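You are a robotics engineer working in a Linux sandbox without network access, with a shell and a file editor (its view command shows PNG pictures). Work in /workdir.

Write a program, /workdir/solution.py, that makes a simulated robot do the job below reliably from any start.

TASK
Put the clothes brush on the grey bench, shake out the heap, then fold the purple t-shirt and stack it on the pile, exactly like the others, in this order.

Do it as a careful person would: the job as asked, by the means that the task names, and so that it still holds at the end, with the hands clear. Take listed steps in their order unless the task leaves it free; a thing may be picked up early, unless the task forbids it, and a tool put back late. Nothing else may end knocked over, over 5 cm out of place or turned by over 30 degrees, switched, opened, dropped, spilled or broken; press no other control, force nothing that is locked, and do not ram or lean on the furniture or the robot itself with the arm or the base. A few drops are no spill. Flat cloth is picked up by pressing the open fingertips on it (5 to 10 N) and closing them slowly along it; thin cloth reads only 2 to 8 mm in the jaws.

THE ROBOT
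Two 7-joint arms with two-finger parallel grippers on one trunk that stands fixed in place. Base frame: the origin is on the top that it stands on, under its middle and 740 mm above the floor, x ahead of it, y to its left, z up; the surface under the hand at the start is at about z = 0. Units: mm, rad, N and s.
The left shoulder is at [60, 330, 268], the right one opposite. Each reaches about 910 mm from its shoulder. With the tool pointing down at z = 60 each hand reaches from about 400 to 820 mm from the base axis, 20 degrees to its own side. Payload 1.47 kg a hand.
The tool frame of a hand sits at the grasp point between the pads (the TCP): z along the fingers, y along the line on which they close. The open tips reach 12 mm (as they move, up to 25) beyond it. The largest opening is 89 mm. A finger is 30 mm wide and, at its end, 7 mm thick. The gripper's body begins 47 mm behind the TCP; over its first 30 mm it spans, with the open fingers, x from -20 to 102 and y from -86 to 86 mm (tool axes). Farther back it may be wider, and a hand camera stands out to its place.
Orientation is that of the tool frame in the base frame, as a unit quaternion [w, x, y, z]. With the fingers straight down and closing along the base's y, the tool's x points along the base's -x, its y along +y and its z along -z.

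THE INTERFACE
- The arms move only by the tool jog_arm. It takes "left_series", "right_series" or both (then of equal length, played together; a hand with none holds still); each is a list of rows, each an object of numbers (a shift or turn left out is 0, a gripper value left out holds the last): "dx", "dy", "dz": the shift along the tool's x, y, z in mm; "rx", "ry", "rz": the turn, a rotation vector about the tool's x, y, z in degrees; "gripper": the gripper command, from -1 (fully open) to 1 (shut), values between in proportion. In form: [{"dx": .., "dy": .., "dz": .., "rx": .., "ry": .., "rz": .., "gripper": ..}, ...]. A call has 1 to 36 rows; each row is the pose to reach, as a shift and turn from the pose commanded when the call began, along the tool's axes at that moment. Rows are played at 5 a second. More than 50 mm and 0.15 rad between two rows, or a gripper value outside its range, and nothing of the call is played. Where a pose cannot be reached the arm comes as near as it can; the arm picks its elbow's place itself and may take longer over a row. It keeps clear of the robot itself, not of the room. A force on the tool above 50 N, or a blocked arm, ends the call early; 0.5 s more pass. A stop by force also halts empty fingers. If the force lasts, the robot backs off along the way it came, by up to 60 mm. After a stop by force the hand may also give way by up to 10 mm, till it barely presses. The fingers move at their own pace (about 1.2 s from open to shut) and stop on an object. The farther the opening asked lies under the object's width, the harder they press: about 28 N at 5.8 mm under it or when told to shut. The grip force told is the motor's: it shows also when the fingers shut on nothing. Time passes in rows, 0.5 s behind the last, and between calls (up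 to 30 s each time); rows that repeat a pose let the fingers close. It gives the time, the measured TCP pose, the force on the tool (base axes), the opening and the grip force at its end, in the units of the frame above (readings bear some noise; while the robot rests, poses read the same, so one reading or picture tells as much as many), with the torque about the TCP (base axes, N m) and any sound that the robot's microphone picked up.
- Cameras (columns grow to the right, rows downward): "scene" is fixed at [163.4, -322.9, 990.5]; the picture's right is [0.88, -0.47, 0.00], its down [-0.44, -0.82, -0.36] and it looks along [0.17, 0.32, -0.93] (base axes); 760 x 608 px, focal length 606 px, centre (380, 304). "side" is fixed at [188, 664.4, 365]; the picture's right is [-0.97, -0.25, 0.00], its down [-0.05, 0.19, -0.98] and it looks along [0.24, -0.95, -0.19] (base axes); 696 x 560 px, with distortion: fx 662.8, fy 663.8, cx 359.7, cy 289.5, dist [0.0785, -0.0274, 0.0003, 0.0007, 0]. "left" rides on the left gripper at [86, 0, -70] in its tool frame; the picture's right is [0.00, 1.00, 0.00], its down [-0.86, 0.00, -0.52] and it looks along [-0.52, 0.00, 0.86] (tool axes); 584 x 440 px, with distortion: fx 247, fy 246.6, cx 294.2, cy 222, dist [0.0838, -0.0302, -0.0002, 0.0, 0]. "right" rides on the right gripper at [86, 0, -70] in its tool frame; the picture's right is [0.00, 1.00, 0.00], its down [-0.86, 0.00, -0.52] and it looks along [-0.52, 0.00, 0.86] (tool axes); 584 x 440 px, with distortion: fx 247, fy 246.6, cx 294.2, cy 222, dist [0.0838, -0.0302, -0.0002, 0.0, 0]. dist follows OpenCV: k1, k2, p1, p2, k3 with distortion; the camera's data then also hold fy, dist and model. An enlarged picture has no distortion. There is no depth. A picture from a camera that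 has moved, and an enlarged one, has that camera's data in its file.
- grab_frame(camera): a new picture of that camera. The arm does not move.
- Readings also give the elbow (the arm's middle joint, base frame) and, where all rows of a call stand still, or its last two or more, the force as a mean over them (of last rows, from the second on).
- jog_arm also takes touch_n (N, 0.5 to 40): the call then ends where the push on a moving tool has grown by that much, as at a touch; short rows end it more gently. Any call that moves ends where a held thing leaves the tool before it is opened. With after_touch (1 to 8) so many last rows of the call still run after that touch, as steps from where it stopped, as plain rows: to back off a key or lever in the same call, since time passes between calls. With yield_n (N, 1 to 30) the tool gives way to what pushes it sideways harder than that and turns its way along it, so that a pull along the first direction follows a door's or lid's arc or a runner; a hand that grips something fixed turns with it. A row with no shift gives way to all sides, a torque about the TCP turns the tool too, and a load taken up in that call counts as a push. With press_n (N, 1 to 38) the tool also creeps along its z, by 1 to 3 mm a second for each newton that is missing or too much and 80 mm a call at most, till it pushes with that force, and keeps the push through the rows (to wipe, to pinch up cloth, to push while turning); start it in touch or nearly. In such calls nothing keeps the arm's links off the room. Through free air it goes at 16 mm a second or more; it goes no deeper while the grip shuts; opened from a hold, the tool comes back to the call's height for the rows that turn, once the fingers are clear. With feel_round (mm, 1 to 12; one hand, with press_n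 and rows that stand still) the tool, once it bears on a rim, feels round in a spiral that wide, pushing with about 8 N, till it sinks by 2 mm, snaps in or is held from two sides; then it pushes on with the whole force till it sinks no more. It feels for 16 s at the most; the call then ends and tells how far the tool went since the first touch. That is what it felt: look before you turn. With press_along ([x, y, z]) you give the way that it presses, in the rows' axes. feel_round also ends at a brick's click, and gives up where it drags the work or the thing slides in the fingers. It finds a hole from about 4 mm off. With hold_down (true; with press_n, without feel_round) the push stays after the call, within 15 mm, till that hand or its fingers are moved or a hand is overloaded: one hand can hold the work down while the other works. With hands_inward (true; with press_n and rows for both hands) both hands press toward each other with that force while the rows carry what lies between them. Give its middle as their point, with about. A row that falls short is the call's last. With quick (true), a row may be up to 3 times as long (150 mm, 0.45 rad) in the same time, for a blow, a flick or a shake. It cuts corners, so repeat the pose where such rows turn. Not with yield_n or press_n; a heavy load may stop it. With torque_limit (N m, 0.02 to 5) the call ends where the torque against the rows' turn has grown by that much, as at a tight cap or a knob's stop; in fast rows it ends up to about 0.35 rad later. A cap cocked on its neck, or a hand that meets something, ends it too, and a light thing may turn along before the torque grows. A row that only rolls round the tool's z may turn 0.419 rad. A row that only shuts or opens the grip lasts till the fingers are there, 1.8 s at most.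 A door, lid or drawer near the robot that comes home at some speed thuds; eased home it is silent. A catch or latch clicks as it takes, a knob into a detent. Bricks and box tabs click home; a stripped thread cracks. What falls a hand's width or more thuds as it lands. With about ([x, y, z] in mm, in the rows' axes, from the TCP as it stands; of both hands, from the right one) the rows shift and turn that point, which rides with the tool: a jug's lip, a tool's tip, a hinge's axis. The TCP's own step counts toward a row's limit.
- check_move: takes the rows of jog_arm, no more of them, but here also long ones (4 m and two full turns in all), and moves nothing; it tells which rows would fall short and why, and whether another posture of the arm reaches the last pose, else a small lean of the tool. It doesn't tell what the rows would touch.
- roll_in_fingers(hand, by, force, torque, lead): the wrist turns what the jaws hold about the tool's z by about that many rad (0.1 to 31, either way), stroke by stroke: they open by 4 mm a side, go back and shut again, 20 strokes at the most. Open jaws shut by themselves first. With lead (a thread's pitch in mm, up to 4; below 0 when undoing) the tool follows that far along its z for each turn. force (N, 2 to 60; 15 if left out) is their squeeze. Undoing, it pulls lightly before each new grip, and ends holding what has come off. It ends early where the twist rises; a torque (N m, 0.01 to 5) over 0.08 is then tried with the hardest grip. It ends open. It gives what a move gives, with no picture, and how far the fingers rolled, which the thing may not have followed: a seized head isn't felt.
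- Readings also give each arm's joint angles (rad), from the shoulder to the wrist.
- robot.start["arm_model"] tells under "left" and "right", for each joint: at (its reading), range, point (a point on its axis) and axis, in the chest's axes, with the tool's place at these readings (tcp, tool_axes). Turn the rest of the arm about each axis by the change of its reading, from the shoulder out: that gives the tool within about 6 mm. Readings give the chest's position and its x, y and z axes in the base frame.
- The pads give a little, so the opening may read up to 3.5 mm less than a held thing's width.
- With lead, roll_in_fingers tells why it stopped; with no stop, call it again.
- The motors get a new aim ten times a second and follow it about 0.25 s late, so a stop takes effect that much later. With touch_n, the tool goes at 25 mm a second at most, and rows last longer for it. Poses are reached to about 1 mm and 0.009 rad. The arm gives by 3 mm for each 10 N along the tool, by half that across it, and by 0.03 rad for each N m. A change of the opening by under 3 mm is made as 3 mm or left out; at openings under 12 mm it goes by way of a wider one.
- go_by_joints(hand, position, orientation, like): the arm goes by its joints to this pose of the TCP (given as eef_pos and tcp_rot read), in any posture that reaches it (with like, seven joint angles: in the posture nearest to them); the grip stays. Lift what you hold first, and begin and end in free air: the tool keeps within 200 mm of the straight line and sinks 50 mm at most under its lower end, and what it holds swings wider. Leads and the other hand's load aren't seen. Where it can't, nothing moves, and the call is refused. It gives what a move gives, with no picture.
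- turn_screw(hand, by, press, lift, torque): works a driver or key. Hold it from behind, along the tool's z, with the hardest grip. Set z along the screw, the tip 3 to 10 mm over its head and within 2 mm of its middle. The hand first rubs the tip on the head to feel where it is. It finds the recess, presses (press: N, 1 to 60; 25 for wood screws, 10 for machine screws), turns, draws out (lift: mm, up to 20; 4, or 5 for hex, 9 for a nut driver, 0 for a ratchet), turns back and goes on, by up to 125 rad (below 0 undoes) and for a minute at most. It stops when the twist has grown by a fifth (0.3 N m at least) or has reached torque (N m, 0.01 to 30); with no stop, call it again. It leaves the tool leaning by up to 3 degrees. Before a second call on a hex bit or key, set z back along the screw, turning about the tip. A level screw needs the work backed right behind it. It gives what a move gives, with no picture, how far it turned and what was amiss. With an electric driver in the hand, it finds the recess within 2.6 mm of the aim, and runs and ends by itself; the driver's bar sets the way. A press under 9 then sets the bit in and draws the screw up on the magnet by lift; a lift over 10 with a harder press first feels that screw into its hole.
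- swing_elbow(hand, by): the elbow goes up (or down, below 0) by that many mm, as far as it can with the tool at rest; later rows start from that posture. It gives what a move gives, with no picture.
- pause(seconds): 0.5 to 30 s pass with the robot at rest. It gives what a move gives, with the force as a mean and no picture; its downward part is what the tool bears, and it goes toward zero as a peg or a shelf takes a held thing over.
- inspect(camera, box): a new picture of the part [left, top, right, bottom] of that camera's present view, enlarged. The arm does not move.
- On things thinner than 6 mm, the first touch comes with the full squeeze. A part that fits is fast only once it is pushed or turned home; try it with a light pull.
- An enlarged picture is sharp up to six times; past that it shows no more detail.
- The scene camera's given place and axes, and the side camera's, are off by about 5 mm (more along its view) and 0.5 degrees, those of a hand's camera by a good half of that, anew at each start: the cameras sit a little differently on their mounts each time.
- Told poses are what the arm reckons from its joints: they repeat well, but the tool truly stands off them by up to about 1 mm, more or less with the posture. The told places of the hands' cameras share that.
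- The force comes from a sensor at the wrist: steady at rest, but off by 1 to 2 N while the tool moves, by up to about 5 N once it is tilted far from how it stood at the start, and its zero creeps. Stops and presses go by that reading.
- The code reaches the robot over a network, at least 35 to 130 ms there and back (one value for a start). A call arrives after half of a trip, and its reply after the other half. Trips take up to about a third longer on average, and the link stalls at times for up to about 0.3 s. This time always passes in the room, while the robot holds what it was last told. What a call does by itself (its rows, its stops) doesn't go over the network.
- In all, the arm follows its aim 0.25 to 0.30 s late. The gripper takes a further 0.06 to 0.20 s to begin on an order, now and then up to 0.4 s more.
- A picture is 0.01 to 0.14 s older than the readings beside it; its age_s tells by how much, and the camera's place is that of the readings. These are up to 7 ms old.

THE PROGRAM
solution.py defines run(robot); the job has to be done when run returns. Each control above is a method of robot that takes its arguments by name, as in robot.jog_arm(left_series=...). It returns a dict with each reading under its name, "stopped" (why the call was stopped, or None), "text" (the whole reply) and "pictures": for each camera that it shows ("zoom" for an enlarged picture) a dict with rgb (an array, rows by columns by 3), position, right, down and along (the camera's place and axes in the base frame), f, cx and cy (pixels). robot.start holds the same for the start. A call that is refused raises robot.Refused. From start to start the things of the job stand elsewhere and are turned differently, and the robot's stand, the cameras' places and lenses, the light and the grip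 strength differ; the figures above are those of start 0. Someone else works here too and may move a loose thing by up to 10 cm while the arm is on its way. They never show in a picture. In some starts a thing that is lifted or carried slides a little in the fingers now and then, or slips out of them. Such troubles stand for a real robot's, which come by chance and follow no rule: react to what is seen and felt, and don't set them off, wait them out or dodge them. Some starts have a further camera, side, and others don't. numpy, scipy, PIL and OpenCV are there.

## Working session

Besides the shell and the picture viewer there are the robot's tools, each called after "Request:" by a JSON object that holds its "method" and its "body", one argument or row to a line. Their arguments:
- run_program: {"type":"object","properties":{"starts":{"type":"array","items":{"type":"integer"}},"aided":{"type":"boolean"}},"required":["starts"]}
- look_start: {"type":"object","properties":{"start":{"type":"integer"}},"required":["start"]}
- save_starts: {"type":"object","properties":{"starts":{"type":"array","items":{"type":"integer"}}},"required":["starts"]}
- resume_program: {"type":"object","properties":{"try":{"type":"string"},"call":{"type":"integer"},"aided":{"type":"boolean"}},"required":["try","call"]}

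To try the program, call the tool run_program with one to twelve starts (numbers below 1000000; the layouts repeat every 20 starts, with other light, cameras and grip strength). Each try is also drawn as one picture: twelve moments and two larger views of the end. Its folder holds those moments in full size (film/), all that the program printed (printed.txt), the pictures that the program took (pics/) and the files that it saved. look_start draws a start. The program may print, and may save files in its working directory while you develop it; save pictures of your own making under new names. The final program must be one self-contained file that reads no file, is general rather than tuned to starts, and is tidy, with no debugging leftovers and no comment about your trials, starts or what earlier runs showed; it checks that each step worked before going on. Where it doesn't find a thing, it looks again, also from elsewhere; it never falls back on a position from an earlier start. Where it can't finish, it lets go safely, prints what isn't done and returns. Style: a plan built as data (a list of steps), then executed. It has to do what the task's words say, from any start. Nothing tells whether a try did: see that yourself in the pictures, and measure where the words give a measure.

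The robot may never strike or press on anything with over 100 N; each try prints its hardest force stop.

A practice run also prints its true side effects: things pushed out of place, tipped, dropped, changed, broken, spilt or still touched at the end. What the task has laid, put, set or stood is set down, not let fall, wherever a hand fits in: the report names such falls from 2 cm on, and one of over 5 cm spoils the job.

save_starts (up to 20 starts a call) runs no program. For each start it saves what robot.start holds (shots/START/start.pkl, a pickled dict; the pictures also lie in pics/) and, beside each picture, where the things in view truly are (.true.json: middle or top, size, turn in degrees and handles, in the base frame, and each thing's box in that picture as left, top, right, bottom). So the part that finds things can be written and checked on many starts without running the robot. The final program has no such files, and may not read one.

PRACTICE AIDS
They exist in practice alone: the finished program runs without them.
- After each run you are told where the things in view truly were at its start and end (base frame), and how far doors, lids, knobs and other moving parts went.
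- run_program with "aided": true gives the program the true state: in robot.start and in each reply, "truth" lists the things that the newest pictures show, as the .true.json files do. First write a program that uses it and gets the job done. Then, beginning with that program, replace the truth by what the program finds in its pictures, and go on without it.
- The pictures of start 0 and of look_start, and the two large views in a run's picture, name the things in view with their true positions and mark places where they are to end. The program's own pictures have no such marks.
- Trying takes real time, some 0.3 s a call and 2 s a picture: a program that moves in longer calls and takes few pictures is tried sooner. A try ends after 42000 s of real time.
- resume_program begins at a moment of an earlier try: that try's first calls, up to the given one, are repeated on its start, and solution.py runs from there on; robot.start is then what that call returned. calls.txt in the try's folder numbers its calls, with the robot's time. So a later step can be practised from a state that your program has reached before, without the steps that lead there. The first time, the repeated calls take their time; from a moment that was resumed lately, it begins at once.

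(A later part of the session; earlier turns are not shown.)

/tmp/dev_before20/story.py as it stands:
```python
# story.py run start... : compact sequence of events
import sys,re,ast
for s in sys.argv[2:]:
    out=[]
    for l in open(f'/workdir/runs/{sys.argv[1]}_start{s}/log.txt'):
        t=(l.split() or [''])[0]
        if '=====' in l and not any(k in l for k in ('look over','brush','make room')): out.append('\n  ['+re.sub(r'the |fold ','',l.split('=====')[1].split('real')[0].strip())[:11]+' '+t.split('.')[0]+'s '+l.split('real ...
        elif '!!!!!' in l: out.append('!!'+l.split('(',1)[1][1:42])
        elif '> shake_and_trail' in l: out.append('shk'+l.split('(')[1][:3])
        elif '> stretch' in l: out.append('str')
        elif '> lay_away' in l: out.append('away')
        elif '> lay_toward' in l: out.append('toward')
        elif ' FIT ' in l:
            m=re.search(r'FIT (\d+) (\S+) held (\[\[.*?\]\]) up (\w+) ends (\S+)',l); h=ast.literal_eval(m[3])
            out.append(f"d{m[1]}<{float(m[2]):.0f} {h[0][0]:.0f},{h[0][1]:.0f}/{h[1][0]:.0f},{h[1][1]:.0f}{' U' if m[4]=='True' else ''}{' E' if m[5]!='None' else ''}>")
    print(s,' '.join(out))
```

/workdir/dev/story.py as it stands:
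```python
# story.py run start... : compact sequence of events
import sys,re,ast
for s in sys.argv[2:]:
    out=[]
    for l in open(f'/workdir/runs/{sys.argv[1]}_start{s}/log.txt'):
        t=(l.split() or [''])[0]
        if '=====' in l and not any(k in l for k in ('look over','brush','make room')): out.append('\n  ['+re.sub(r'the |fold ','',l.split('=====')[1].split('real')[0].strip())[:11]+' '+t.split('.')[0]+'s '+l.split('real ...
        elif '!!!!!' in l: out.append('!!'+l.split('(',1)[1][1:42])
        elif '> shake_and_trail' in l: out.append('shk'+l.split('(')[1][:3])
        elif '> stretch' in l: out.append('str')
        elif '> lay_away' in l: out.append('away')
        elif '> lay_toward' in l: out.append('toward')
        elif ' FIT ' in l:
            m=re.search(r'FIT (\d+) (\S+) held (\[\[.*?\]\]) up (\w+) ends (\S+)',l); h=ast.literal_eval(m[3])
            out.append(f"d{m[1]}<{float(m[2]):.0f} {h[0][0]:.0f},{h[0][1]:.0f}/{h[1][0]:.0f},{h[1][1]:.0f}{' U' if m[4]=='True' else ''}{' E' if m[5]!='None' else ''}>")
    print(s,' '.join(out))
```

```bash
cd /workdir; cat dev/p3.py
```

```text
# ---------------------------------------------------------------- the shirt
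# Places on the shirt are (down from the back of the neck, out from its middle line).

HALF_PATTERN = np.array([(-5, 0), (-17, 72), (2, 90), (44, 203), (154, 367), (276, 285), (255, 243), (664, 240)], float)
PATTERN = np.vstack([HALF_PATTERN, HALF_PATTERN[:0:-1] * [1, -1]])
LANDMARKS = {                   # where to pinch, the way into the cloth there, and how far off a hold may be
    "hem": ((635, 211), -135, 85), "shoulder": ((66, 190), -22, 85), "sleeve": ((170, 332), -78, 110)}
FOLD_ENDS = np.array([(49.0, 148.0), (638.0, 150.0)])       # where to pinch for a side fold: shoulder and hem
SIDE_GRIPS = {                  # where to take the second side, each with a cost: the nearer to the cuff or corner the better
    "left": np.array([(down, out, 322 - out + abs(down - 146) / 5) for down in range(130, 211, 16) for out in range(226, 323, 12)]),
    "right": np.array([(637, 212, 0), (630, 204, 10), (617, 200, 20), (607, 190, 30)], float)}
PRINT = Box(np.array([208.0, 0.0]), (120.0, 220.0), 0.0)
STEP = 8.0                      # between the points of an outline


def along_outline(line, smooth=0.0):
    """Even points along a closed line, and their outward normals."""
    ring = np.vstack([line, line[:1]])
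    run = np.concatenate([[0], np.cumsum(length(np.diff(ring, axis=0)))])
    marks = np.arange(0, run[-1], STEP)

    def at(shift):
        return np.column_stack([np.interp(marks + shift, run, axis, period=run[-1]) for axis in ring.T])
    tangent = at(5 + smooth) - at(-5 - smooth)
    winding = np.sign(cv2.contourArea(line.astype(np.float32), True))
    return at(0), turned(tangent / np.maximum(length(tangent), 1e-6)[:, None], -90 * winding)


def depth_map(mask):
    """The distance from a mask's edge: above zero inside it, below zero outside."""
    inside, outside = (cv2.distanceTransform(part.astype(np.uint8), cv2.DIST_L2, 5) for part in (mask, ~mask))
    return CELL * (inside - outside)


SEAM, SEAM_NORMALS = along_outline(PATTERN)
PATTERN_DEPTH = depth_map(filled(PATTERN))
FABRIC = MAP[::8, ::8][PATTERN_DEPTH[::8, ::8] > 0]
FABRIC_CELL = (8 * CELL) ** 2


@dataclass
class Placement:
    """Where the flat pattern lies; sign is -1 for a part that lies turned over."""
    origin: np.ndarray
    angle: float
    sign: int = 1

    def turn(self, vectors):
        return turned(np.asarray(vectors) * [1, self.sign], self.angle)

    def place(self, points):
        return self.origin + self.turn(points)

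    def on_shirt(self, places):
        return turned(np.asarray(places) - self.origin, -self.angle) * [1, self.sign]


@dataclass
class Hold:
    """How the shirt was last laid: the ends of the held line, as it would lie with no slack."""
    ends: np.ndarray
    trail: np.ndarray           # from that line toward the rest of the shirt
    slack: float                # how far short of that line the hands let go

    def depth(self, places):
        return (np.asarray(places) - self.ends[0]) @ self.trail

    def mirrored(self, places):
        return places - 2 * self.depth(places)[..., None] * self.trail

    def flap(self, main):
        """The placement of what hung on the other side of the line."""
        return Placement(self.mirrored(main.origin), 2 * bearing(self.trail) + 180 - main.angle, -main.sign)


class Shirt:
    """The shirt as a view shows it."""

    def __init__(self, view):
        lines = outlines(closed(opened(view.mask("shirt"), 6), 12))
        if not lines or area(filled(lines[0])) < 6000:
            raise Trouble("the purple t-shirt is not in sight")
        self.view = view
        self.mask = filled(lines[0])
        self.depth = depth_map(self.mask)
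        self.points = MAP[::2, ::2][self.mask[::2, ::2]]
        edge, normals = along_outline(lines[0], smooth=4)
        true_edge = ~value_at(grown(~view.seen, 10), edge)
        self.hidden = STEP * np.count_nonzero(~true_edge)
        self.edge, self.normals = edge[true_edge], normals[true_edge]
        self.tree = cKDTree(np.hstack([self.edge, 25 * self.normals]))
        self.print = self.printed()

    def tip(self, toward):
        """The farthest point in a direction, the way into the cloth from there, and the area around it."""
        reach = self.points @ toward
        tip = self.points[reach > reach.max() - 4].mean(axis=0)
        near = self.points[length(self.points - tip) < 60]
        return tip, bearing(near.mean(axis=0) - tip), len(near) * (2 * CELL) ** 2

    def inside(self, place, depth):
        """The point nearest to a place that lies so deep within the outline."""
        deep = self.points[value_at(self.depth, self.points) >= min(depth, self.depth.max() - 5)]
        return deep[np.argmin(length(deep - place))]

    def near_fold(self, low, high):
        """The edge toward the robot between two values of y, as a line x(y), and how far it bends."""
        x, y = self.edge[(self.normals[:, 0] < -0.8) & (self.edge[:, 1] > low) & (self.edge[:, 1] < high)].T
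        if len(x) < 30:
            return np.zeros(2), math.inf
        line = np.polyfit(y, x, 1)
        return line, np.abs(np.polyval(line, y) - x).max()

    def bulge(self, width):
        """Where the far edge stands out most, and how far beyond the rest of it or a given width."""
        x, y = self.edge.T
        widths = x - np.polyval(self.near_fold(y.min() + 40, y.max() - 70)[0], y)
        widest = (widths > widths.max() - 10) & (np.abs(y - y[np.argmax(widths)]) < 110)
        return self.edge[widest].mean(axis=0), widths[widest].mean() - min(np.median(widths[self.normals[:, 0] > 0.8]), width)

    def folded(self, near_angle):
        """The rectangle round the folded shirt, along the line midway between its sides."""
        box = box_round(self.edge, near_angle)
        local, outward_across = box.local(self.edge), self.normals @ direction(box.angle + 90)
        sides = [local[(side * outward_across > 0.85) & (side * local[:, 1] > box.size[1] / 4)] for side in (1, -1)]
        if min(map(len, sides)) < 12:
            raise Trouble("the folded shirt has no straight sides")
        angle = box.angle + math.degrees(np.mean([np.polyfit(*side.T, 1)[0] for side in sides]))
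        low, high = np.percentile(turned(self.edge, -angle), [1, 99], axis=0)
        return Box(turned((low + high) / 2, angle), tuple(high - low), angle)

    def printed(self):
        """The places of the dark print, which is on the front."""
        light = cv2.GaussianBlur(self.view.light, (0, 0), 1.0)
        around = cv2.morphologyEx(np.where(self.mask, light, -9).astype(np.float32), cv2.MORPH_CLOSE, disc(70))
        blue = cv2.GaussianBlur(self.view.tint[..., 1], (0, 0), 1.5)
        dark = (around - light > 0.27) & (blue < 0.85 * np.median(blue[self.mask]))
        return MAP[opened(dark & (self.depth > 5) & self.view.seen, 18)]

    def gaps(self, placement):
        """How far each point of the pattern's edge is from a like piece of outline, and from which."""
        return self.tree.query(np.hstack([placement.place(SEAM), 25 * placement.turn(SEAM_NORMALS)]))

    def settle(self, placement, weights, scales=(30, 22, 16, 12, 10, 10)):
        """Draw the weighted part of the pattern's edge onto the outline."""
        for scale in scales:
            gap, index = self.gaps(placement)
            weight = weights * np.exp(-(gap / scale) ** 2 / 2)
            points, normals = placement.place(SEAM), self.normals[index]
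            centre = np.average(points, axis=0, weights=weights + 1e-9)
            slopes = np.column_stack([normals, (turned(points - centre, 90) * normals).sum(axis=1) / 200])
            errors = ((self.edge[index] - points) * normals).sum(axis=1)
            shift = np.linalg.solve((slopes.T * weight) @ slopes + np.eye(3), (slopes.T * weight) @ errors)
            angle = math.degrees(shift[2] / 200)
            placement = Placement(centre + shift[:2] + turned(placement.origin - centre, angle),
                                  placement.angle + angle, placement.sign)
        return placement

    def guesses(self, count=48):
        """Placements for which many pieces of the outline vote."""
        found = []
        for angle in range(0, 360, 4):
            outer, inner = np.nonzero(self.normals @ turned(SEAM_NORMALS, angle).T > 0.96)
            origins = self.edge[outer] - turned(SEAM, angle)[inner]
            votes, xs, ys = np.histogram2d(*origins.T, bins=[np.arange(-400, 1200, 12), np.arange(-1200, 1400, 12)])
            votes = cv2.GaussianBlur(votes, (0, 0), 1.0)
            rows, columns = np.nonzero(votes == cv2.dilate(votes, np.ones((7, 7))))
            for peak in np.argsort(-votes[rows, columns])[:4]:
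                found.append((votes[rows[peak], columns[peak]], Placement(np.array([xs[rows[peak]], ys[columns[peak]]]) + 6.0, angle)))
        chosen = []
        for _, guess in sorted(found, key=lambda item: -item[0]):
            if len(chosen) < count and all(length(guess.place(FOLD_ENDS) - other.place(FOLD_ENDS)).max() > 60 for other in chosen):
                chosen.append(guess)
        return chosen


class Fit:
    """The pattern, folded along the line by which it was held, laid over the shirt's outline."""

    def __init__(self, shirt, hold, guess):
        self.shirt, self.hold = shirt, hold
        self.main = shirt.settle(guess, self.flat(guess))
        self.flap = shirt.settle(hold.flap(self.main), self.flat(hold.flap(self.main)), scales=(25, 18, 12, 10))
        self.main, self.flap = sorted((self.main, self.flap), key=lambda part: -np.sum(hold.depth(part.place(FABRIC)) > 0))
        self.held = self.main.on_shirt(hold.ends)
        matched = np.zeros(len(shirt.edge))
        missing, covered = 0.0, np.zeros(len(shirt.points[::16]), bool)
        for part in (self.main, self.flap):
            gap, index = shirt.gaps(part)
            np.maximum.at(matched, index, self.flat(part) * np.exp(-(gap / 9) ** 2 / 2))
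            fabric = part.place(FABRIC)
            fabric = fabric[(hold.depth(fabric) > hold.slack + 30) & value_at(shirt.view.seen, fabric)]
            missing += np.clip(-value_at(shirt.depth, fabric) / 25, 0, 1).sum() * FABRIC_CELL
            covered |= value_at(PATTERN_DEPTH, part.on_shirt(shirt.points[::16])) > -12
        extra = np.count_nonzero(~covered & (hold.depth(shirt.points[::16]) > 2 * hold.slack + 30)) * FABRIC_CELL
        inset = value_at(PATTERN_DEPTH, self.held)
        astray = np.maximum(np.abs(inset - 20) - 35, 0).sum()
        misprinted = np.all([PRINT.distance(part.on_shirt(shirt.print)) > 25 for part in (self.main, self.flap)], axis=0)
        misprinted &= hold.depth(shirt.print) > 2 * hold.slack + 30
        self.score = STEP * matched.sum() - (missing / 2 + extra) / 80 - 3 * astray - area(misprinted) / 10

    @classmethod
    def best(cls, shirt, hold):
        return max((cls(shirt, hold, guess) for guess in shirt.guesses()), key=lambda fit: fit.score)

    def flat(self, part):
        """Which points of the pattern's edge lie clear of the held line in this part."""
        return (self.hold.depth(part.place(SEAM)) > self.hold.slack + 15).astype(float)

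    def locate(self, point, spread=130, share=0.55):
        """The placement around a point of the shirt, if the outline bears it out there."""
        part = self.main if self.hold.depth(self.main.place(point)) > 0 else self.flap
        away = length(SEAM - point)
        local = self.shirt.settle(part, self.flat(part) * np.exp(-(away / spread) ** 2 / 2))
        borne_out = np.mean(self.shirt.gaps(local)[0][away < 80] < 15) > share
        return local if borne_out and value_at(self.shirt.depth, local.place(point)) > 10 else None

    def spots(self):
        """The landmarks that can be pinched: (name, side) -> place, way into the cloth, and doubt."""
        spots = {}
        for (name, (point, inward, tolerance)), side in itertools.product(LANDMARKS.items(), (1, -1)):
            point = np.multiply(point, [1, side])
            off = length(self.held - point)
            if off.min() < tolerance:
                end = self.hold.ends[np.argmin(off)] + self.hold.slack * self.hold.trail
                place = self.shirt.inside(end, 16)
                near = self.shirt.points[length(self.shirt.points - place) < 70]
                spots[name, side] = place, bearing(near.mean(axis=0) - place), off.min() / 100
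            elif local := self.locate(point):
                other = self.flap if local.sign == self.main.sign else self.main
                overlap = value_at(PATTERN_DEPTH, other.on_shirt(local.place(point))) > -10
                around = self.flat(local) * (length(SEAM - point) < 160)
                astray = np.average(self.shirt.gaps(local)[0] > 15, weights=around + 1e-9)
                spots[name, side] = local.place(point), bearing(local.turn(direction(inward * side))), overlap + 3 * astray
        return spots

    def free_side(self):
        """The side of the shirt away from the held line, if that line runs down the other side."""
        side = -np.sign(self.held[:, 1].mean())
        lengthwise = abs(self.hold.trail @ direction(self.main.angle)) < 0.4
        return side if lengthwise and -side * self.held[:, 1].mean() > 90 else None

    def neck(self):
        """The middle of the notch between the collar's points, which slides aside while the shirt hangs."""
        edge = self.main.on_shirt(self.shirt.edge)
        edge = edge[(np.abs(edge) < [90, 210]).all(axis=1)]
        notches = [(0.0, 0.0)]
        for one, other in itertools.permutations(edge, 2):
            if 135 < other[1] - one[1] < 180:
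                share = (edge[:, 1] - one[1]) / (other[1] - one[1])
                below = edge[:, 0] - one[0] - share * (other[0] - one[0])
                parts = [below[np.abs(share - middle) < half] for middle, half in ((-0.2, 0.1), (0.5, 0.4), (1.2, 0.1))]
                if all(len(part) and part.mean() > 3 for part in parts):
                    notches.append((parts[1].mean() - abs(other[0] - one[0]) / 6, (one[1] + other[1]) / 2))
        return self.main.place([0, max(notches)[1]])

    def fold_ends(self):
        """The shoulder and hem ends of the free side's fold line, if the shirt lies spread with its hem to the right."""
        side = self.free_side()
        if not side:
            return None
        points = FOLD_ENDS * [1, side]
        parts = [self.locate(point, spread=170, share=0.42) for point in points]
        if not all(parts):
            return None
        ends = np.array([part.place(point) for part, point in zip(parts, points)])
        from_neck = (ends[0] - self.neck()) @ self.main.turn([0, side])
        ends[0] = self.shirt.inside(ends[0] + np.clip(FOLD_ENDS[0, 1] - from_neck, -35, 85) * parts[0].turn([0.37, side]), 22)
        return ends if -55 < ends[0, 1] - ends[1, 1] - length(points[1] - points[0]) < 40 else None

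    def face_up(self):
        return area(PRINT.distance(self.main.on_shirt(self.shirt.print)) < 20) > 450
```

```bash
cd /workdir; python3 dev/story.py 031 111 112 114 104 2>&1 | cut -c1-200 | head -200
```

```text
111 
  [shake out h 79s 2m] shk740 shk840 str away 
  [spread shir 209s 42m] d9<762 169,366/655,-180> str toward d13<433 70,-199/603,-164> str toward d17<876 50,-162/654,-232 U E> 
  [first side 314s 66m] str toward d21<528 8,-11/608,-216 E> str toward d24<800 -33,27/624,-134> !!the shirt does not lie spread') 
 
  [spread shir 416s 86m] d27<832 -32,27/625,-134> str toward d31<314 612,160/24,99> !!no corners of the shirt can be made out t 
  [shake out h 503s 104m] shk840 str away 
  [spread shir 556s 121m] d36<239 634,322/138,-201> !!no corners of the shirt can be made out t 
  [shake out h 579s 121m] shk840 str away 
  [spread shir 645s 142m] d41<270 101,-213/590,280> str away d45<332 44,194/619,-287 U> str toward str toward d53<492 58,-122/635,-187 U> str toward d57<362 12,39/554,-207> str toward !!the shirt does
 
  [shake out h 902s 204m] shk840 str away 
  [spread shir 975s 221m] d64<408 -7,-104/654,137 U> str toward d68<343 88,-66/628,-189 U> str toward d72<421 46,-95/626,-161> str toward d76<421 57,-75/624,-179 U> str toward d80<376 51,-18/604,-202>
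112 !!the fingers did not close on the thing')  
  [shake out h 107s 2m] shk740 shk840 str away 
  [spread shir 231s 39m] d7<820 181,347/674,-232> str toward d9<307 109,-246/648,-122 E> 
  [first side 279s 52m] str toward d11<706 19,-86/649,-140 E> str toward d13<881 19,-130/648,-146 E> 
  [second side 358s 73m] 
  [tidy folded 378s 78m] 
  [take hem 383s 78m] 
  [hem over 416s 84m] 
  [check folde 430s 89m] 
  [take folded 437s 89m] 
  [stack it on 459s 93m] 
  [unroll coll 484s 105m] 
  [smooth shou 505s 107m] 
  [check pile 578s 119m] !!the shirt does not lie square on the pile 
  [shake out h 583s 119m] shk740 shk840 str away 
  [spread shir 730s 154m] d36<749 611,216/58,-251 U> !!no corners of the shirt can be made out t 
  [shake out h 756s 154m] shk840 str away 
  [spread shir 823s 178m] d39<660 104,-251/618,260> str toward d41<516 64,-82/636,-196 U E> 
  [first side 881s 193m] str toward d43<746 7,3/633,-157> !!the shirt does not lie spread') 
 
  [spread shir 933s 201m] d45<754 8,4/634,-157> str toward d47<415 18,-25/582,-211 U E> 
  [first side 981s 212m] str toward d49<664 9,36/623,-151 U> !!the shirt does not lie spread') 
 
  [spread shir 1032s 221m] d51<676 7,41/619,-152 U> str toward d53<236 15,-64/581,-219 E> 
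  [first side 1080s 231m] str toward d55<896 1,9/630,-149 U> !!the shirt does not lie spread') 
 
  [shake out h 1130s 240m] shk840 str away 
  [spread shir 1210s 256m] d62<-467 705,174/24,-80 U> !!no corners of the shirt can be made out t 
  [shake out h 1238s 257m] shk840 shk840
114 
  [shake out h 86s 2m] shk740 shk840 shk840 str away 
  [spread shir 260s 60m] d12<520 37,146/684,-184> str toward d14<714 61,-148/639,-217 U E> 
  [first side 324s 75m] str toward d16<494 23,-93/645,-184 E> str toward d19<709 38,-90/646,-140 U E> str toward d22<649 16,-50/618,-136 E> str toward d25<830 10,-18/634,-131> !!the first side does no
 
  [spread shir 492s 113m] d28<823 10,-19/633,-131> str toward d31<369 65,-82/616,-169> str toward d34<565 22,9/598,-207 E> 
  [first side 607s 139m] str toward d37<644 10,1/612,-140> !!the shirt does not lie spread') 
 
  [spread shir 659s 148m] d40<641 11,2/612,-140> str toward d43<505 27,-68/613,-208> str toward d45<412 83,-88/621,-165 U> !!no corners of the shirt can be made out t 
  [shake out h 782s 183m] shk840 str away 
  [spread shir 857s 199m] d52<400 628,-182/6,158 U> !!no corners of the shirt can be made out t 
  [shake out h 879s 200m] shk840 str away 
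  [spread shir 942s 221m] d55<708 43,-63/653,130 U> str toward d57<1010 43,-197/660,-148 U E> 
  [first side 986s 232m] str toward d60<915 34,-129/651,-139 E> str toward d63<979 34,-119/646,-149 E> str toward d66<996 31,-142/647,-136 E> 
  [second side 1102s 256m] 
  [tidy folded 1125s 261m] 
  [take hem 1130s 261m] 
  [hem over 1163s 266m] 
  [check folde 1173s 269m] 
  [take folded 1181s 269m]
104 
  [shake out h 82s 2m] shk740 shk840 str away 
  [spread shir 211s 42m] d9<735 593,-109/90,253> !!no corners of the shirt can be made out t 
  [shake out h 234s 43m] shk840 str !!what was held slipped out of the fingers' 
  [shake out h 309s 66m] !!the purple t-shirt is not in sight') 
 
  [shake out h 336s 67m] !!the purple t-shirt is not in sight') 
 
  [shake out h 359s 67m] !!the purple t-shirt is not in sight') 
 
  [shake out h 380s 68m] !!the purple t-shirt is not in sight') 
 
  [shake out h 404s 68m] !!the purple t-shirt is not in sight') 
 
  [put tray ba 424s 68m] 
  [clear hands 452s 69m]
```

```bash
cd /workdir; cat dev/dt.py; python3 dev/dt.py 031 4 111:17 111:21 111:24 111:31 112:41 112:43 112:47 112:49 114:14 114:16 114:19 114:22
```

```text
# dt.py run cols start:dN ... : ortho pictures with the true corners
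import sys,re,ast,cv2,numpy as np
sys.path.insert(0,'/workdir/dev'); import geo
ims=[]
for a in sys.argv[3:]:
    s,n=a.split(':'); d=f'/workdir/runs/{sys.argv[1]}_start{s}'; im=cv2.imread(f'{d}/d{int(n):02d}.png'); cx,cy=geo.truth(int(s)%20)['grey bench']['top'][:2]; tr=None
    for l in open(d+'/log.txt'):
        if 'TRUE {' in l: tr=l
        if f' FIT {n} ' in l: break
    k=1.3; im=cv2.resize(im,None,fx=k,fy=k,interpolation=cv2.INTER_CUBIC)[:340,:580].copy()
    if tr:
        P=ast.literal_eval(re.search(r'own_corners: (\[\[.*?\]\])',tr)[1])+[ast.literal_eval(re.search(r'neck: (\[.*?\])',tr)[1])]
        for p,t in zip(P,'HhSsN'): cv2.putText(im,t,(int((cy+730-p[1])/2.5*k)-4,int((cx+410-p[0])/2.5*k)+5),0,.55,(0,0,255),2)
    cv2.putText(im,a,(3,330),0,.6,(0,255,255),2); ims.append(im)
c=int(sys.argv[2]); ims+=[0*ims[0]]*(-len(ims)%c); cv2.imwrite('/tmp/m.png',np.vstack([np.hstack(ims[i:i+c]) for i in range(0,len(ims),c)]))
```

View /tmp/m.png

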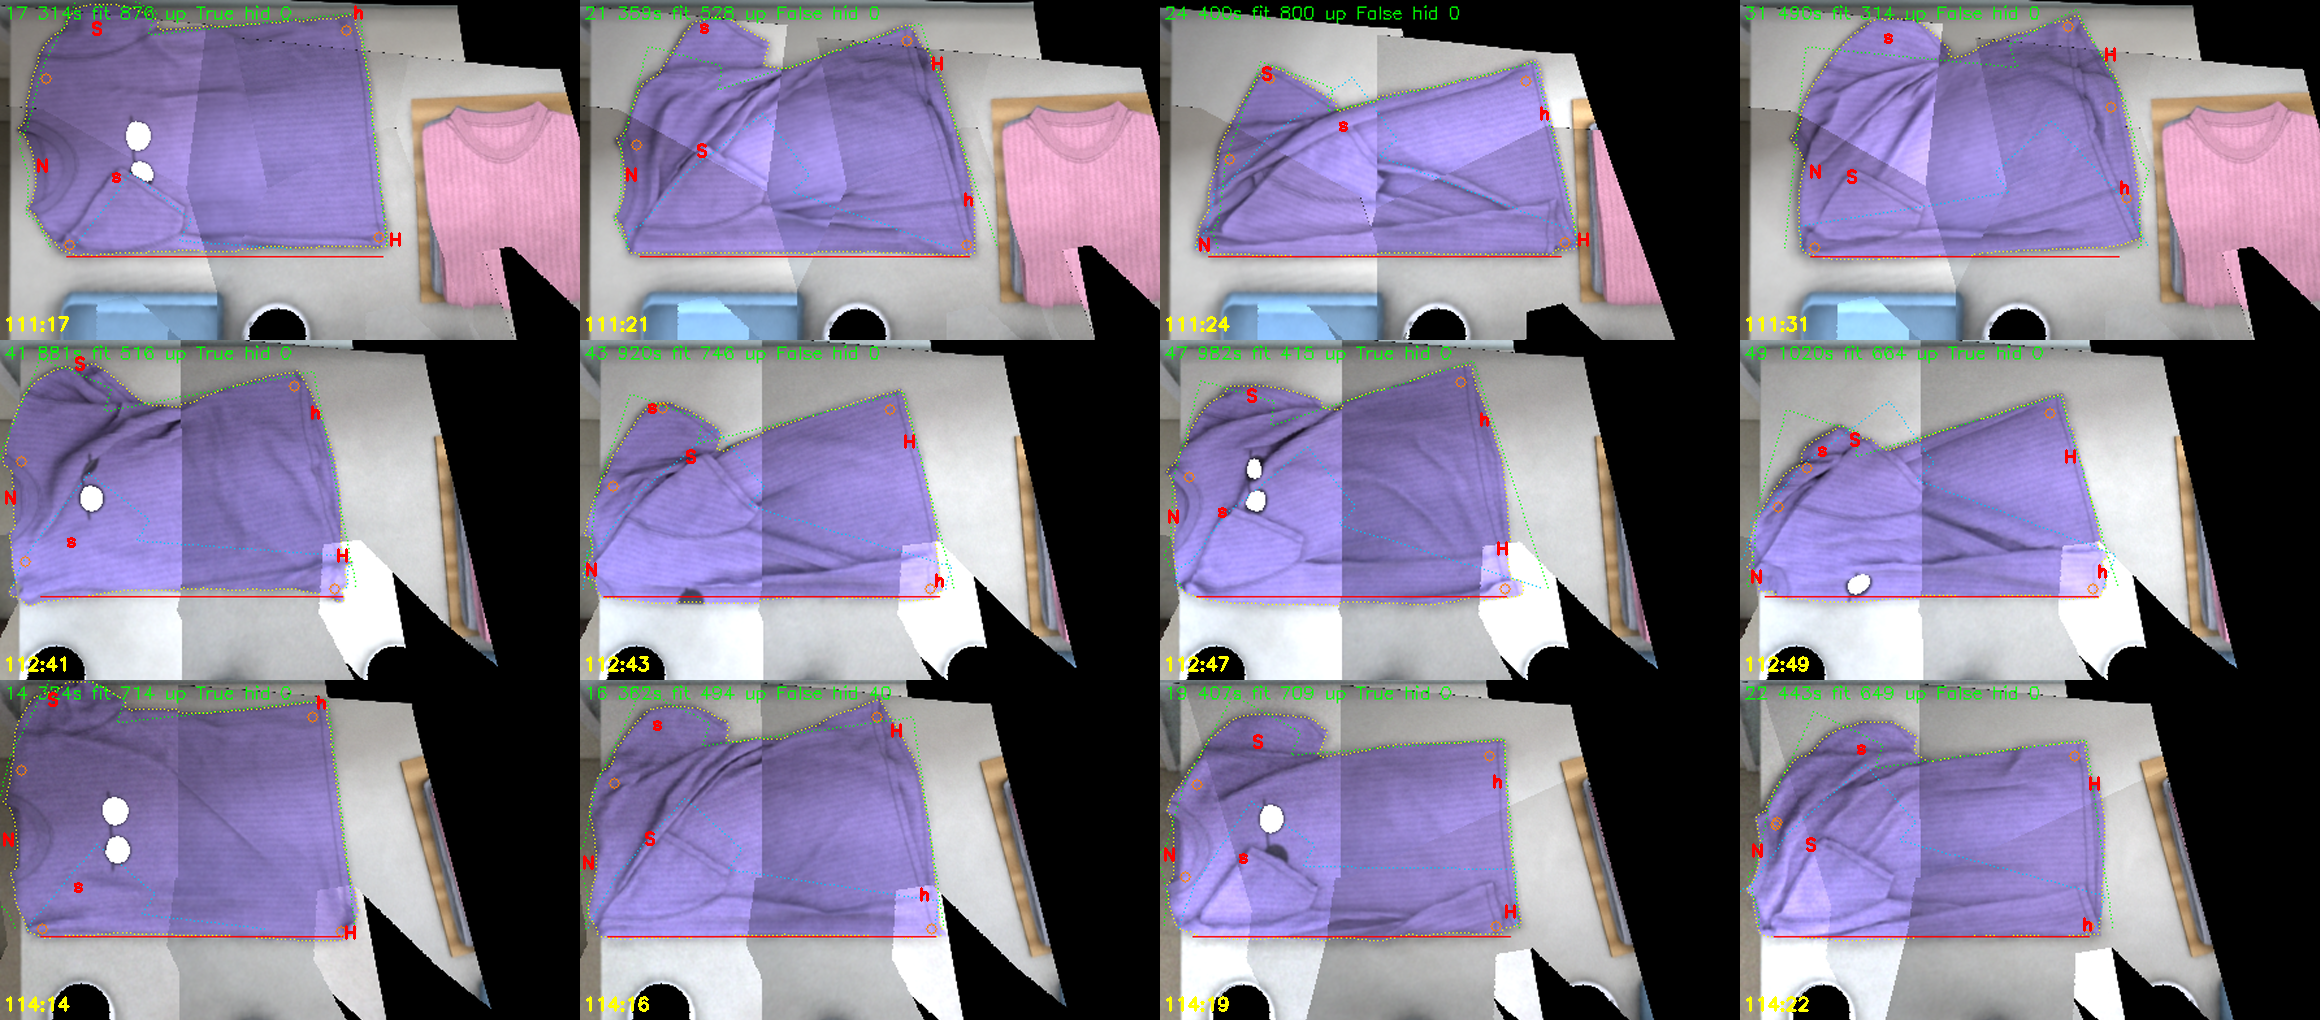

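```bash
cd /workdir; cat dev/dbg.py; grep -v TRUE runs/031_start111/log.txt | sed -n '/ FIT 17 /,/ FIT 27 /p' | cut -c1-260
```

```text
import time as _time, functools as _ft, traceback as _tb, builtins as _bi
DBG = dict(mock=None, limit=None, job=None, n=0, hours=4.5)
_run = run
class _Limit(BaseException): pass
def _fmt(v):
    if isinstance(v, np.ndarray): return str(v.round(1).tolist())
    if isinstance(v, (float, np.floating)): return f'{v:.1f}'
    if isinstance(v, dict): return '{' + ', '.join(f'{k}: {_fmt(x)}' for k, x in v.items()) + '}'
    if isinstance(v, (list, tuple)): return '(' + ', '.join(map(_fmt, v)) + ')'
    if isinstance(v, Box): return f'Box{_fmt((v.middle, v.size, v.angle))}'
    if isinstance(v, (str, int, bool, type(None), np.integer, np.bool_)): return str(v)
    return type(v).__name__
def log(*a): _bi.print(f"{DBG['job'].arms.now['clock']:6.1f}", *map(_fmt, a), file=DBG['log'], flush=True)
def _after(cls, name, fn):
    old = getattr(cls, name)
    @_ft.wraps(old)
    def new(self, *a, **k):
        r = old(self, *a, **k)
        try: fn(self, r, *a, **k)
        except Exception: log('dbg error', _tb.format_exc())
        return r
    setattr(cls, name, new)
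def _image(shirt):
    v = shirt.view
    im = np.clip(np.exp(np.dstack([v.light + v.tint[..., 1], v.light, v.light + v.tint[..., 0]])) * 190 * v.seen[..., None], 0, 255).astype('u1')
    for c in to_cells(shirt.edge): im[c[1], c[0]] = (0, 255, 255)
    return im
def _save(im, tag):
    r = DBG['job'].room; a, b = to_cells([r.near + 60, r.left - 1120]), to_cells([r.back + 20, r.left + 40]); a = np.maximum(a, 0)
    im = np.ascontiguousarray(im[a[1]:b[1], a[0]:b[0]][::-1, ::-1]); DBG['n'] += 1
    cv2.putText(im, f"{DBG['n']} {DBG['job'].arms.now['clock']:.0f}s {tag}", (3, 14), 0, .45, (0, 255, 0)); cv2.imwrite(f"d{DBG['n']:02d}.png", im)
def _shirt(self, r, *a, **k):
    DBG['shirt'] = self; _save(_image(self), f'area {area(self.mask) / 1000:.0f} hid {self.hidden:.0f}')
def _fit(self, r, *a, **k):
    f = self.fit; im = _image(f.shirt)
    for part, c in ((f.main, (0, 255, 0)), (f.flap, (255, 200, 0))):
        for p in to_cells(part.place(SEAM)[f.flat(part) > 0]): im[p[1], p[0]] = c
    cv2.polylines(im, [to_cells(f.hold.ends)], False, (0, 0, 255))
    for p in to_cells(f.shirt.printed()): im[p[1], p[0]] = (255, 255, 255)
    spots = f.spots()
    for s in spots.values(): cv2.circle(im, to_cells(s[0]).tolist(), 4, (0, 128, 255))
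    DBG['n'] -= 1; _save(im, f'fit {f.score:.0f} up {f.face_up()} hid {f.shirt.hidden:.0f}')
    log('FIT', DBG['n'], f.score, 'held', f.held, 'up', f.face_up(), 'ends', f.fold_ends(), list(spots))
    if m := DBG['mock']:
        log('   true held', DBG.get('held'))
def _send(self, r, rows, options):
    n = self.now; DBG['calls'] = DBG.get('calls', 0) + 1
    log('  jog', len(rows), options, n['stopped'] or '', *[f"| {h[0]} {self.pose(h)[:5].round().astype(int).tolist()} gap {self.gap(h)} g{n[h + '_grip_force']} F{n[h + '_force']} e{np.round(n[h + '_elbow']).astype(int).tolist()} q{_fmt(np.array(n[h + '_joint angles'])[[0, 1, 2, 4, 6]])}" for h in rows[0]])
    if 'short' in n['text'] or ('press_n' not in options and not n['stopped'] and any(length(self.tcp(h)[0] - rows[-1][h][0]) > 5 for h in rows[-1])):
        log('   TEXT', [self.tcp(h)[0] - rows[-1][h][0] for h in rows[-1]], {k: v for k, v in n.items() if not k.startswith(('left_', 'right_', 'chest', 'pict', 'text', 'truth'))}, n['text'][:520].replace('\n', ' / '), *[n[h + '_joint angles'].__repr__() for h in HANDS])
    if (m := DBG['mock']) and all(m.att.values()): DBG['held'] = np.array([m.c.U[m.att[h][0]].mean(0)[::-1] for h in HANDS])
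    if DBG['limit'](): raise _Limit
_after(Shirt, '__init__', _shirt); _after(Job, 'see_fit', _fit); _after(Arms, 'send', _send)
def _trace(name):
    old = getattr(Job, name)
    @_ft.wraps(old)
    def new(self, *a, **k):
        log('>', name, a, k or '')
        r = old(self, *a, **k)
        if r is not None: log('<', name, r)
        return r
    setattr(Job, name, new)
for _n in 'find grasp free_place pinch scoop lay shake_and_trail stretch lay_toward lay_away best_pair second_fold check_shape note_hold carry_tray see_collar within_sides skim hover stroke see_shoulders touch_down take_off_pile'.split():
    if hasattr(Job, _n): _trace(_n)
def _step(step):
    old = step.action
    def new(job):
        DBG['job'] = job; DBG['step'] = step.name; log('=====', step.name, f"real {(_time.time() - DBG['t0']) / 60:.0f} min")
        if DBG['mock']: DBG['mock'].tag = step.name
        if step.name == DBG.get('until'): raise _Limit
        try: return old(job)
        except Exception as e: log('!!!!!', step.name, repr(e), '' if isinstance(e, Trouble) else _tb.format_exc()); raise
    step.action = new
for _s in PLAN: _step(_s)
def _shot(job, tag):
    if DBG['mock']: return
    DBG['s'] = DBG.get('s', 0) + 1; ims = []
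    for cam in ('scene', 'side'):
        if cam in job.robot.start['pictures']: ims.append(cv2.resize(job.robot.grab_frame(camera=cam)['pictures'][cam]['rgb'][..., ::-1], (700, 560)))
    im = np.hstack(ims); cv2.putText(im, f"s{DBG['s']} {job.arms.now['clock']:.0f}s {tag}", (3, 550), 0, .9, (0, 255, 0), 2); cv2.imwrite(f"s{DBG['s']:02d}.jpg", im); log('SHOT', DBG['s'], tag)
for _n in ('shake_and_trail', 'stretch', 'see_shirt', 'see_packet', 'scoop', 'see_collar'): _after(Job, _n, lambda self, r, *a, _n=_n, **k: _shot(self, _n))
_after(Arms, 'unwind', lambda self, r, hand, *a: log('UNWIND', hand, self.now[hand + '_joint angles']))
_carry = Arms.carry
def _truth(self, r, *a, **k):
    for t in DBG.get('truth') or []:
        if 'purple' in t['name']:
            loc = lambda P: self.pile.local(np.array(P)[..., :2]).round() if self.stacked else np.array(P)[..., :2]
            log('TRUE', {k: (loc(v) if k in ('corners', 'own_corners', 'neck', 'centre') else v) for k, v in t.items() if k not in ('name', 'box')})
        if 'pink' in t['name'] and self.stacked: log('TRUE pink', self.pile.local(t['centre'][:2]), t['yaw'] + 90 - self.pile.angle)
_pic = Job.picture
def _pic2(self, hand):
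    grab = self.robot.grab_frame
    class R:
        def grab_frame(_, **k): r = grab(**k); DBG['truth'] = r.get('truth'); return r
    robot, self.robot = self.robot, R()
    try: DBG['pic'] = _pic(self, hand); return DBG['pic']
    finally: self.robot = robot
Job.picture = _pic2
for _n in ('see_shirt', 'see_packet'): _after(Job, _n, _truth)
def _onpile(job, r, ims=[]):
    p = DBG['pic']; t = np.linspace(240, -240, 400); A, B = np.meshgrid(t, t, indexing='ij'); P = job.pile.middle + turned(np.dstack([A, B]), job.pile.angle)
    im = cv2.remap(p['rgb'], *project(p, np.dstack([P, np.full_like(A, 58)])), cv2.INTER_CUBIC).astype('f4'); im = np.clip(im * 215 / np.percentile(im, 97), 0, 255).astype('u1')[..., ::-1].copy()
    cv2.rectangle(im, (82, 49), (318, 351), (0, 255, 0), 1); ims.append(im); cv2.imwrite('seq.png', np.hstack(ims))
_after(Job, 'see_shoulders', _onpile)
def run(robot):
    DBG.update(log=open('log.txt', 'w'), n=0, t0=_time.time())
    if not DBG['mock']: DBG['limit'] = lambda: _time.time() - DBG['t0'] > DBG['hours'] * 3600 or DBG['job'].arms.now['clock'] > DBG.get('clock', 1e9)
    try: _run(robot)
    except _Limit: print('limit')
 314.1 FIT 17 876.2 held [[50.0, -162.3], [653.5, -232.1]] up True ends [[540.0, 775.0], [592.7, 187.3]] ((hem, 1), (hem, -1), (shoulder, 1), (shoulder, -1))
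 314.1 ===== fold the first side real 66 min
 314.1 > pinch ({left: ([540.0, 775.0], 95.1), right: ([592.7, 187.3], 95.1)}) 
 317.7   jog 6 {quick: True}  | l [540, 777, 135, 95, 0] gap 60.4 g0.0 F[-0.5, 0.2, -0.3] e[228, 490, 454] q[-0.8, 0.7, 0.0, -0.0, 0.9] | r [592, 186, 133, 95, 12] gap 60.0 g0.0 F[-0.2, -0.5, -0.7] e[252, -151, 409] q[0.7, 0.9, 0.1, -0.0, -0.9]
 319.7   jog 3 {}  | l [541, 777, 12, 95, 0] gap 60.4 g0.0 F[0.0, -0.1, -0.2] e[244, 508, 419] q[-0.8, 0.9, 0.0, -0.0, 0.9] | r [594, 187, 11, 95, 8] gap 60.0 g0.1 F[-0.1, -0.4, -0.5] e[269, -133, 346] q[0.7, 1.1, 0.1, -0.1, -0.9]
 328.8   jog 8 {press_n: 6}  | l [542, 779, 6, 95, 0] gap 4.0 g10.5 F[-1.6, -0.3, 5.9] e[247, 511, 413] q[-0.8, 0.9, 0.0, -0.0, 0.9] | r [595, 190, 6, 95, 8] gap 3.6 g10.6 F[-1.1, -0.2, 5.9] e[271, -131, 336] q[0.7, 1.2, 0.1, -0.1, -0.9]
 328.8 > stretch (581.5) {shakes: 0}
 332.1   jog 12 {quick: True}  | l [276, 723, 575, 90, 16] gap 4.0 g10.3 F[-0.1, -0.4, -0.8] e[90, 382, 560] q[-0.9, 0.0, -0.1, -0.0, 0.5] | r [274, 139, 574, 90, 24] gap 3.2 g9.3 F[-0.1, -0.4, -1.1] e[95, -263, 556] q[0.9, 0.1, 0.2, -0.0, -0.4]
 332.1    TEXT ([1.2, 0.5, -4.7], [-0.7, -1.5, -6.1]) {stopped: None, clock: 332.1, left joints allow a turn about the tool's z of: (3.5, -2.4), right joints allow a turn about the tool's z of: (3.5, -2.6)} clock: 332.1 / left_eef_pos: [273.3, 717.4, 596.4] / 
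 334.4   jog 24 {touch_n: 3} stopped in row 8 (right hand): the force on the tool changed by as much as was asked; the commanded pose now lies on the row's line, as far along as the tool got | l [277, 751, 575, 90, 18] gap 4.0 g10.0 F[-0.2, -2.6, -1.1] e[93, 3
 335.6   jog 3 {quick: True}  | l [276, 748, 576, 90, 18] gap 4.0 g10.5 F[0.0, -1.9, -0.9] e[93, 390, 558] q[-0.9, 0.1, -0.2, 0.0, 0.5] | r [274, 114, 574, 90, 19] gap 2.8 g9.1 F[0.1, 1.5, -1.2] e[100, -257, 554] q[0.9, 0.1, 0.2, -0.0, -0.4]
 335.6 SHOT 11 stretch
 335.6 > lay_toward () 
 340.3   jog 19 {}  | l [646, 750, 555, 90, 76] gap 4.0 g10.0 F[-0.6, -1.9, -1.4] e[131, 385, 552] q[-0.7, 0.1, 0.1, -0.1, 1.0] | r [644, 115, 556, 90, 76] gap 2.8 g7.8 F[-0.1, 1.8, -1.0] e[143, -268, 547] q[0.6, 0.2, 0.0, 0.0, -0.9]
 340.3 > lay ([617.5, 431.5], [237.5, 431.5], 370.0, 14) 
 348.3   jog 27 {}  | l [240, 749, 101, 90, 0] gap 35.6 g0.0 F[0.0, -0.1, -0.3] e[94, 403, 555] q[-1.1, 0.1, -0.1, 0.0, 0.4] | r [236, 118, 105, 90, 0] gap 36.0 g0.1 F[-0.1, -0.3, -0.6] e[104, -240, 548] q[1.0, 0.2, 0.2, -0.0, -0.3]
 348.3 > note_hold ([217.5, 431.5], 634.3, 1) 
 350.6   jog 7 {quick: True}  | l [415, 659, 340, 0, 22] gap 88.8 g0.0 F[-0.1, -0.2, -0.2] e[36, 300, 563] q[-0.8, -0.3, 0.1, 0.0, -0.8] | r [402, 282, 340, 0, 22] gap 88.8 g0.0 F[0.0, -0.4, -0.4] e[147, -168, 503] q[1.1, 0.5, -0.0, 0.0, 1.1]
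 353.4   jog 4 {quick: True}  | l [274, 737, 340, 0, 22] gap 88.8 g0.1 F[-0.3, 0.0, -0.3] e[16, 283, 559] q[-0.9, -0.4, -0.1, -0.1, -1.0] | r [272, 217, 340, 0, 22] gap 88.8 g0.1 F[0.2, -0.5, -0.7] e[84, -269, 558] q[1.2, 0.0, 0.0, 0.0, 1.2]
 356.6   jog 6 {quick: True}  | l [396, 389, 340, 0, 22] gap 88.8 g0.1 F[-0.3, 0.1, -0.2] e[-82, 202, 496] q[-0.7, -0.9, 0.3, 0.3, -0.5] | r [349, 24, 340, 0, 22] gap 88.8 g0.1 F[0.2, -0.4, -0.6] e[33, -392, 558] q[1.1, -0.4, -0.1, -0.1, 0.9]
 358.8 UNWIND left (-0.2, -0.8, -0.0, 2.5, -0.0, 1.1, -0.2)
 358.8 SHOT 12 see_shirt
 358.8 FIT 21 527.9 held [[8.0, -10.8], [608.1, -216.2]] up False ends [[380.0, 755.0], [574.0, 207.4]] ((hem, 1), (hem, -1), (shoulder, 1))
 358.8 > second_fold () 
 358.8 > pinch ({left: ([380.0, 755.0], 109.5), right: ([574.0, 207.4], 109.5)}) 
 363.3   jog 7 {quick: True}  | l [380, 754, 136, 109, 0] gap 60.0 g0.1 F[-0.3, 0.1, -0.1] e[151, 424, 535] q[-0.7, 0.3, -0.2, 0.1, 0.9] | r [574, 206, 136, 110, 12] gap 59.6 g0.1 F[0.1, -0.3, -0.8] e[239, -137, 408] q[0.8, 0.9, -0.1, 0.1, -1.1]
 365.4   jog 3 {}  | l [380, 754, 8, 109, 0] gap 60.0 g0.0 F[-0.2, 0.1, -0.1] e[193, 462, 500] q[-0.7, 0.5, -0.2, 0.2, 0.9] | r [574, 206, 9, 110, 8] gap 59.6 g0.1 F[0.1, -0.6, -0.6] e[257, -120, 345] q[0.8, 1.1, -0.0, 0.0, -1.1]
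 374.5   jog 8 {press_n: 6}  | l [381, 756, 5, 110, 0] gap 4.4 g6.7 F[0.3, -0.1, 5.8] e[194, 464, 497] q[-0.7, 0.5, -0.2, 0.2, 0.9] | r [576, 208, 5, 110, 8] gap 3.6 g27.6 F[-0.3, -0.6, 5.5] e[258, -119, 339] q[0.8, 1.2, -0.0, 0.0, -1.1]
 374.5 > stretch (571.8) {shakes: 0}
 378.4   jog 11 {quick: True}  | l [278, 716, 576, 90, 16] gap 4.0 g5.9 F[-0.3, -0.4, -0.8] e[87, 377, 561] q[-0.7, 0.0, -0.4, -0.0, 0.5] | r [277, 149, 575, 90, 24] gap 3.6 g27.7 F[0.3, -0.2, -0.9] e[100, -248, 551] q[1.1, 0.1, 0.1, -0.0, -0.4]
 378.4    TEXT ([3.1, -1.4, -4.3], [2.1, 3.5, -4.9]) {stopped: None, clock: 378.4, left joints allow a turn about the tool's z of: (3.5, -2.4), right joints allow a turn about the tool's z of: (3.5, -2.6)} clock: 378.4 / left_eef_pos: [275.2, 710.6, 596.8] / l
 381.9   jog 26 {touch_n: 3} stopped in row 14 (right hand): the force on the tool changed by as much as was asked; the commanded pose now lies on the row's line, as far along as the tool got | l [279, 774, 576, 90, 21] gap 4.0 g5.4 F[-0.3, -2.8, -0.9] e[98, 3
 383.1   jog 3 {quick: True}  | l [279, 770, 576, 90, 20] gap 4.0 g5.0 F[-0.3, -2.0, -0.8] e[102, 400, 554] q[-0.8, 0.1, -0.4, 0.1, 0.4] | r [276, 95, 574, 90, 18] gap 3.6 g27.7 F[0.3, 1.8, -1.7] e[95, -264, 556] q[1.0, 0.1, 0.1, -0.0, -0.5]
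 383.1 SHOT 13 stretch
 383.1 > lay_toward () 
 387.7   jog 19 {}  | l [647, 770, 554, 90, 76] gap 4.0 g5.4 F[-0.4, -3.1, -0.8] e[146, 388, 547] q[-0.5, 0.2, -0.1, 0.1, 0.9] | r [643, 94, 557, 90, 76] gap 3.6 g27.6 F[0.1, 2.4, -1.2] e[131, -273, 551] q[0.8, 0.1, -0.1, 0.1, -1.0]
 387.7 > lay ([617.5, 431.5], [237.5, 431.5], 370.0, 14) 
 395.5   jog 27 {}  | l [237, 772, 105, 90, 0] gap 36.0 g0.1 F[-0.2, -0.1, -0.2] e[108, 413, 550] q[-0.9, 0.2, -0.3, 0.1, 0.3] | r [238, 94, 103, 90, 0] gap 36.4 g0.0 F[0.2, -0.6, -0.8] e[91, -253, 554] q[1.2, 0.1, -0.0, -0.0, -0.4]
 395.5 > note_hold ([217.5, 431.5], 675.9, 1) 
 397.5   jog 7 {quick: True}  | l [413, 659, 340, 0, 22] gap 88.8 g0.0 F[-0.2, -0.2, -0.8] e[20, 318, 563] q[-0.5, -0.3, -0.2, -0.1, -0.7] | r [403, 279, 341, -1, 22] gap 88.8 g0.0 F[-0.2, -0.4, -0.4] e[137, -166, 504] q[1.2, 0.5, -0.2, 0.1, 1.0]
 400.4   jog 4 {quick: True}  | l [275, 737, 339, 0, 22] gap 88.8 g0.1 F[-0.2, -0.2, -0.4] e[-6, 296, 556] q[-0.7, -0.4, -0.3, -0.2, -0.9] | r [272, 218, 339, 0, 22] gap 88.8 g0.1 F[0.0, -0.5, -0.5] e[82, -267, 558] q[1.4, 0.0, -0.2, 0.0, 1.2]
 400.4 SHOT 14 see_shirt
 400.4 FIT 24 800.2 held [[-32.9, 26.6], [623.6, -134.1]] up False ends None ((hem, 1), (hem, -1), (shoulder, 1), (sleeve, 1))
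 400.4 !!!!! fold the first side Trouble('the shirt does not lie spread') 
 404.2   jog 5 {quick: True}  | l [270, 591, 311, 51, 0] gap 88.8 g0.0 F[-0.2, -0.2, -0.4] e[-16, 276, 551] q[-0.7, -0.5, -0.2, -0.1, 0.1]
 406.0   jog 5 {quick: True}  | r [302, -105, 323, -8, 0] gap 88.8 g0.0 F[0.3, -0.5, -0.6] e[35, -437, 545] q[1.2, -0.5, -0.3, -0.2, 1.1]
 408.1 UNWIND right (0.8, -0.5, -0.0, 2.2, 0.0, 1.5, 0.9)
 410.1   jog 3 {quick: True}  | r [356, -301, 314, -13, 0] gap 88.8 g0.0 F[-0.1, -0.4, -0.7] e[-50, -420, 530] q[0.6, -0.7, -0.3, -0.2, 0.5]
 412.2 UNWIND right (0.1, -0.6, -0.0, 2.3, -0.0, 1.5, 0.3)
 413.4   jog 2 {quick: True}  | r [300, -395, 311, -15, 0] gap 88.8 g0.0 F[0.3, -0.2, -0.7] e[-115, -340, 508] q[0.0, -0.8, -0.2, -0.1, 0.2]
 414.5 UNWIND right (-0.3, -0.8, -0.0, 2.4, -0.0, 1.6, 0.0)
 416.3   jog 2 {quick: True}  | l [269, 590, 311, 51, 0] gap 88.8 g0.1 F[-0.2, -0.1, -0.5] e[-17, 276, 550] q[-0.7, -0.5, -0.1, -0.1, 0.1]
 416.3 ===== spread the shirt real 86 min
 417.7   jog 3 {quick: True}  | l [304, 607, 318, 39, 5] gap 88.8 g0.1 F[-0.1, -0.2, -0.3] e[-14, 286, 553] q[-0.6, -0.5, -0.2, -0.1, -0.1] | r [370, -218, 318, -11, 5] gap 88.8 g0.1 F[0.1, -0.5, -0.7] e[-70, -298, 534] q[-0.1, -0.6, 0.3, 0.2, 0.3]
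 419.0 UNWIND right (0.4, -0.6, -0.0, 2.3, -0.0, 1.4, 0.6)
 420.8   jog 6 {quick: True}  | l [413, 660, 340, 0, 22] gap 88.8 g0.1 F[-0.4, -0.1, -0.6] e[15, 321, 562] q[-0.5, -0.3, -0.2, -0.1, -0.7] | r [401, 280, 340, 0, 21] gap 88.8 g0.0 F[-0.1, -0.7, -0.4] e[178, -183, 498] q[0.8, 0.5, 0.4, -0.3, 1.2]
 423.6   jog 4 {quick: True}  | l [275, 737, 339, 0, 22] gap 88.8 g0.0 F[-0.2, -0.3, -0.2] e[-10, 301, 556] q[-0.6, -0.4, -0.4, -0.2, -0.9] | r [272, 218, 337, 0, 22] gap 88.8 g0.1 F[0.2, -0.5, -0.7] e[88, -272, 559] q[0.7, 0.0, 0.5, -0.0, 1.2]
 423.6 SHOT 15 see_shirt
 423.6 FIT 27 831.7 held [[-31.8, 26.8], [624.9, -133.5]] up False ends None ((hem, 1), (hem, -1), (shoulder, 1), (sleeve, 1))
```

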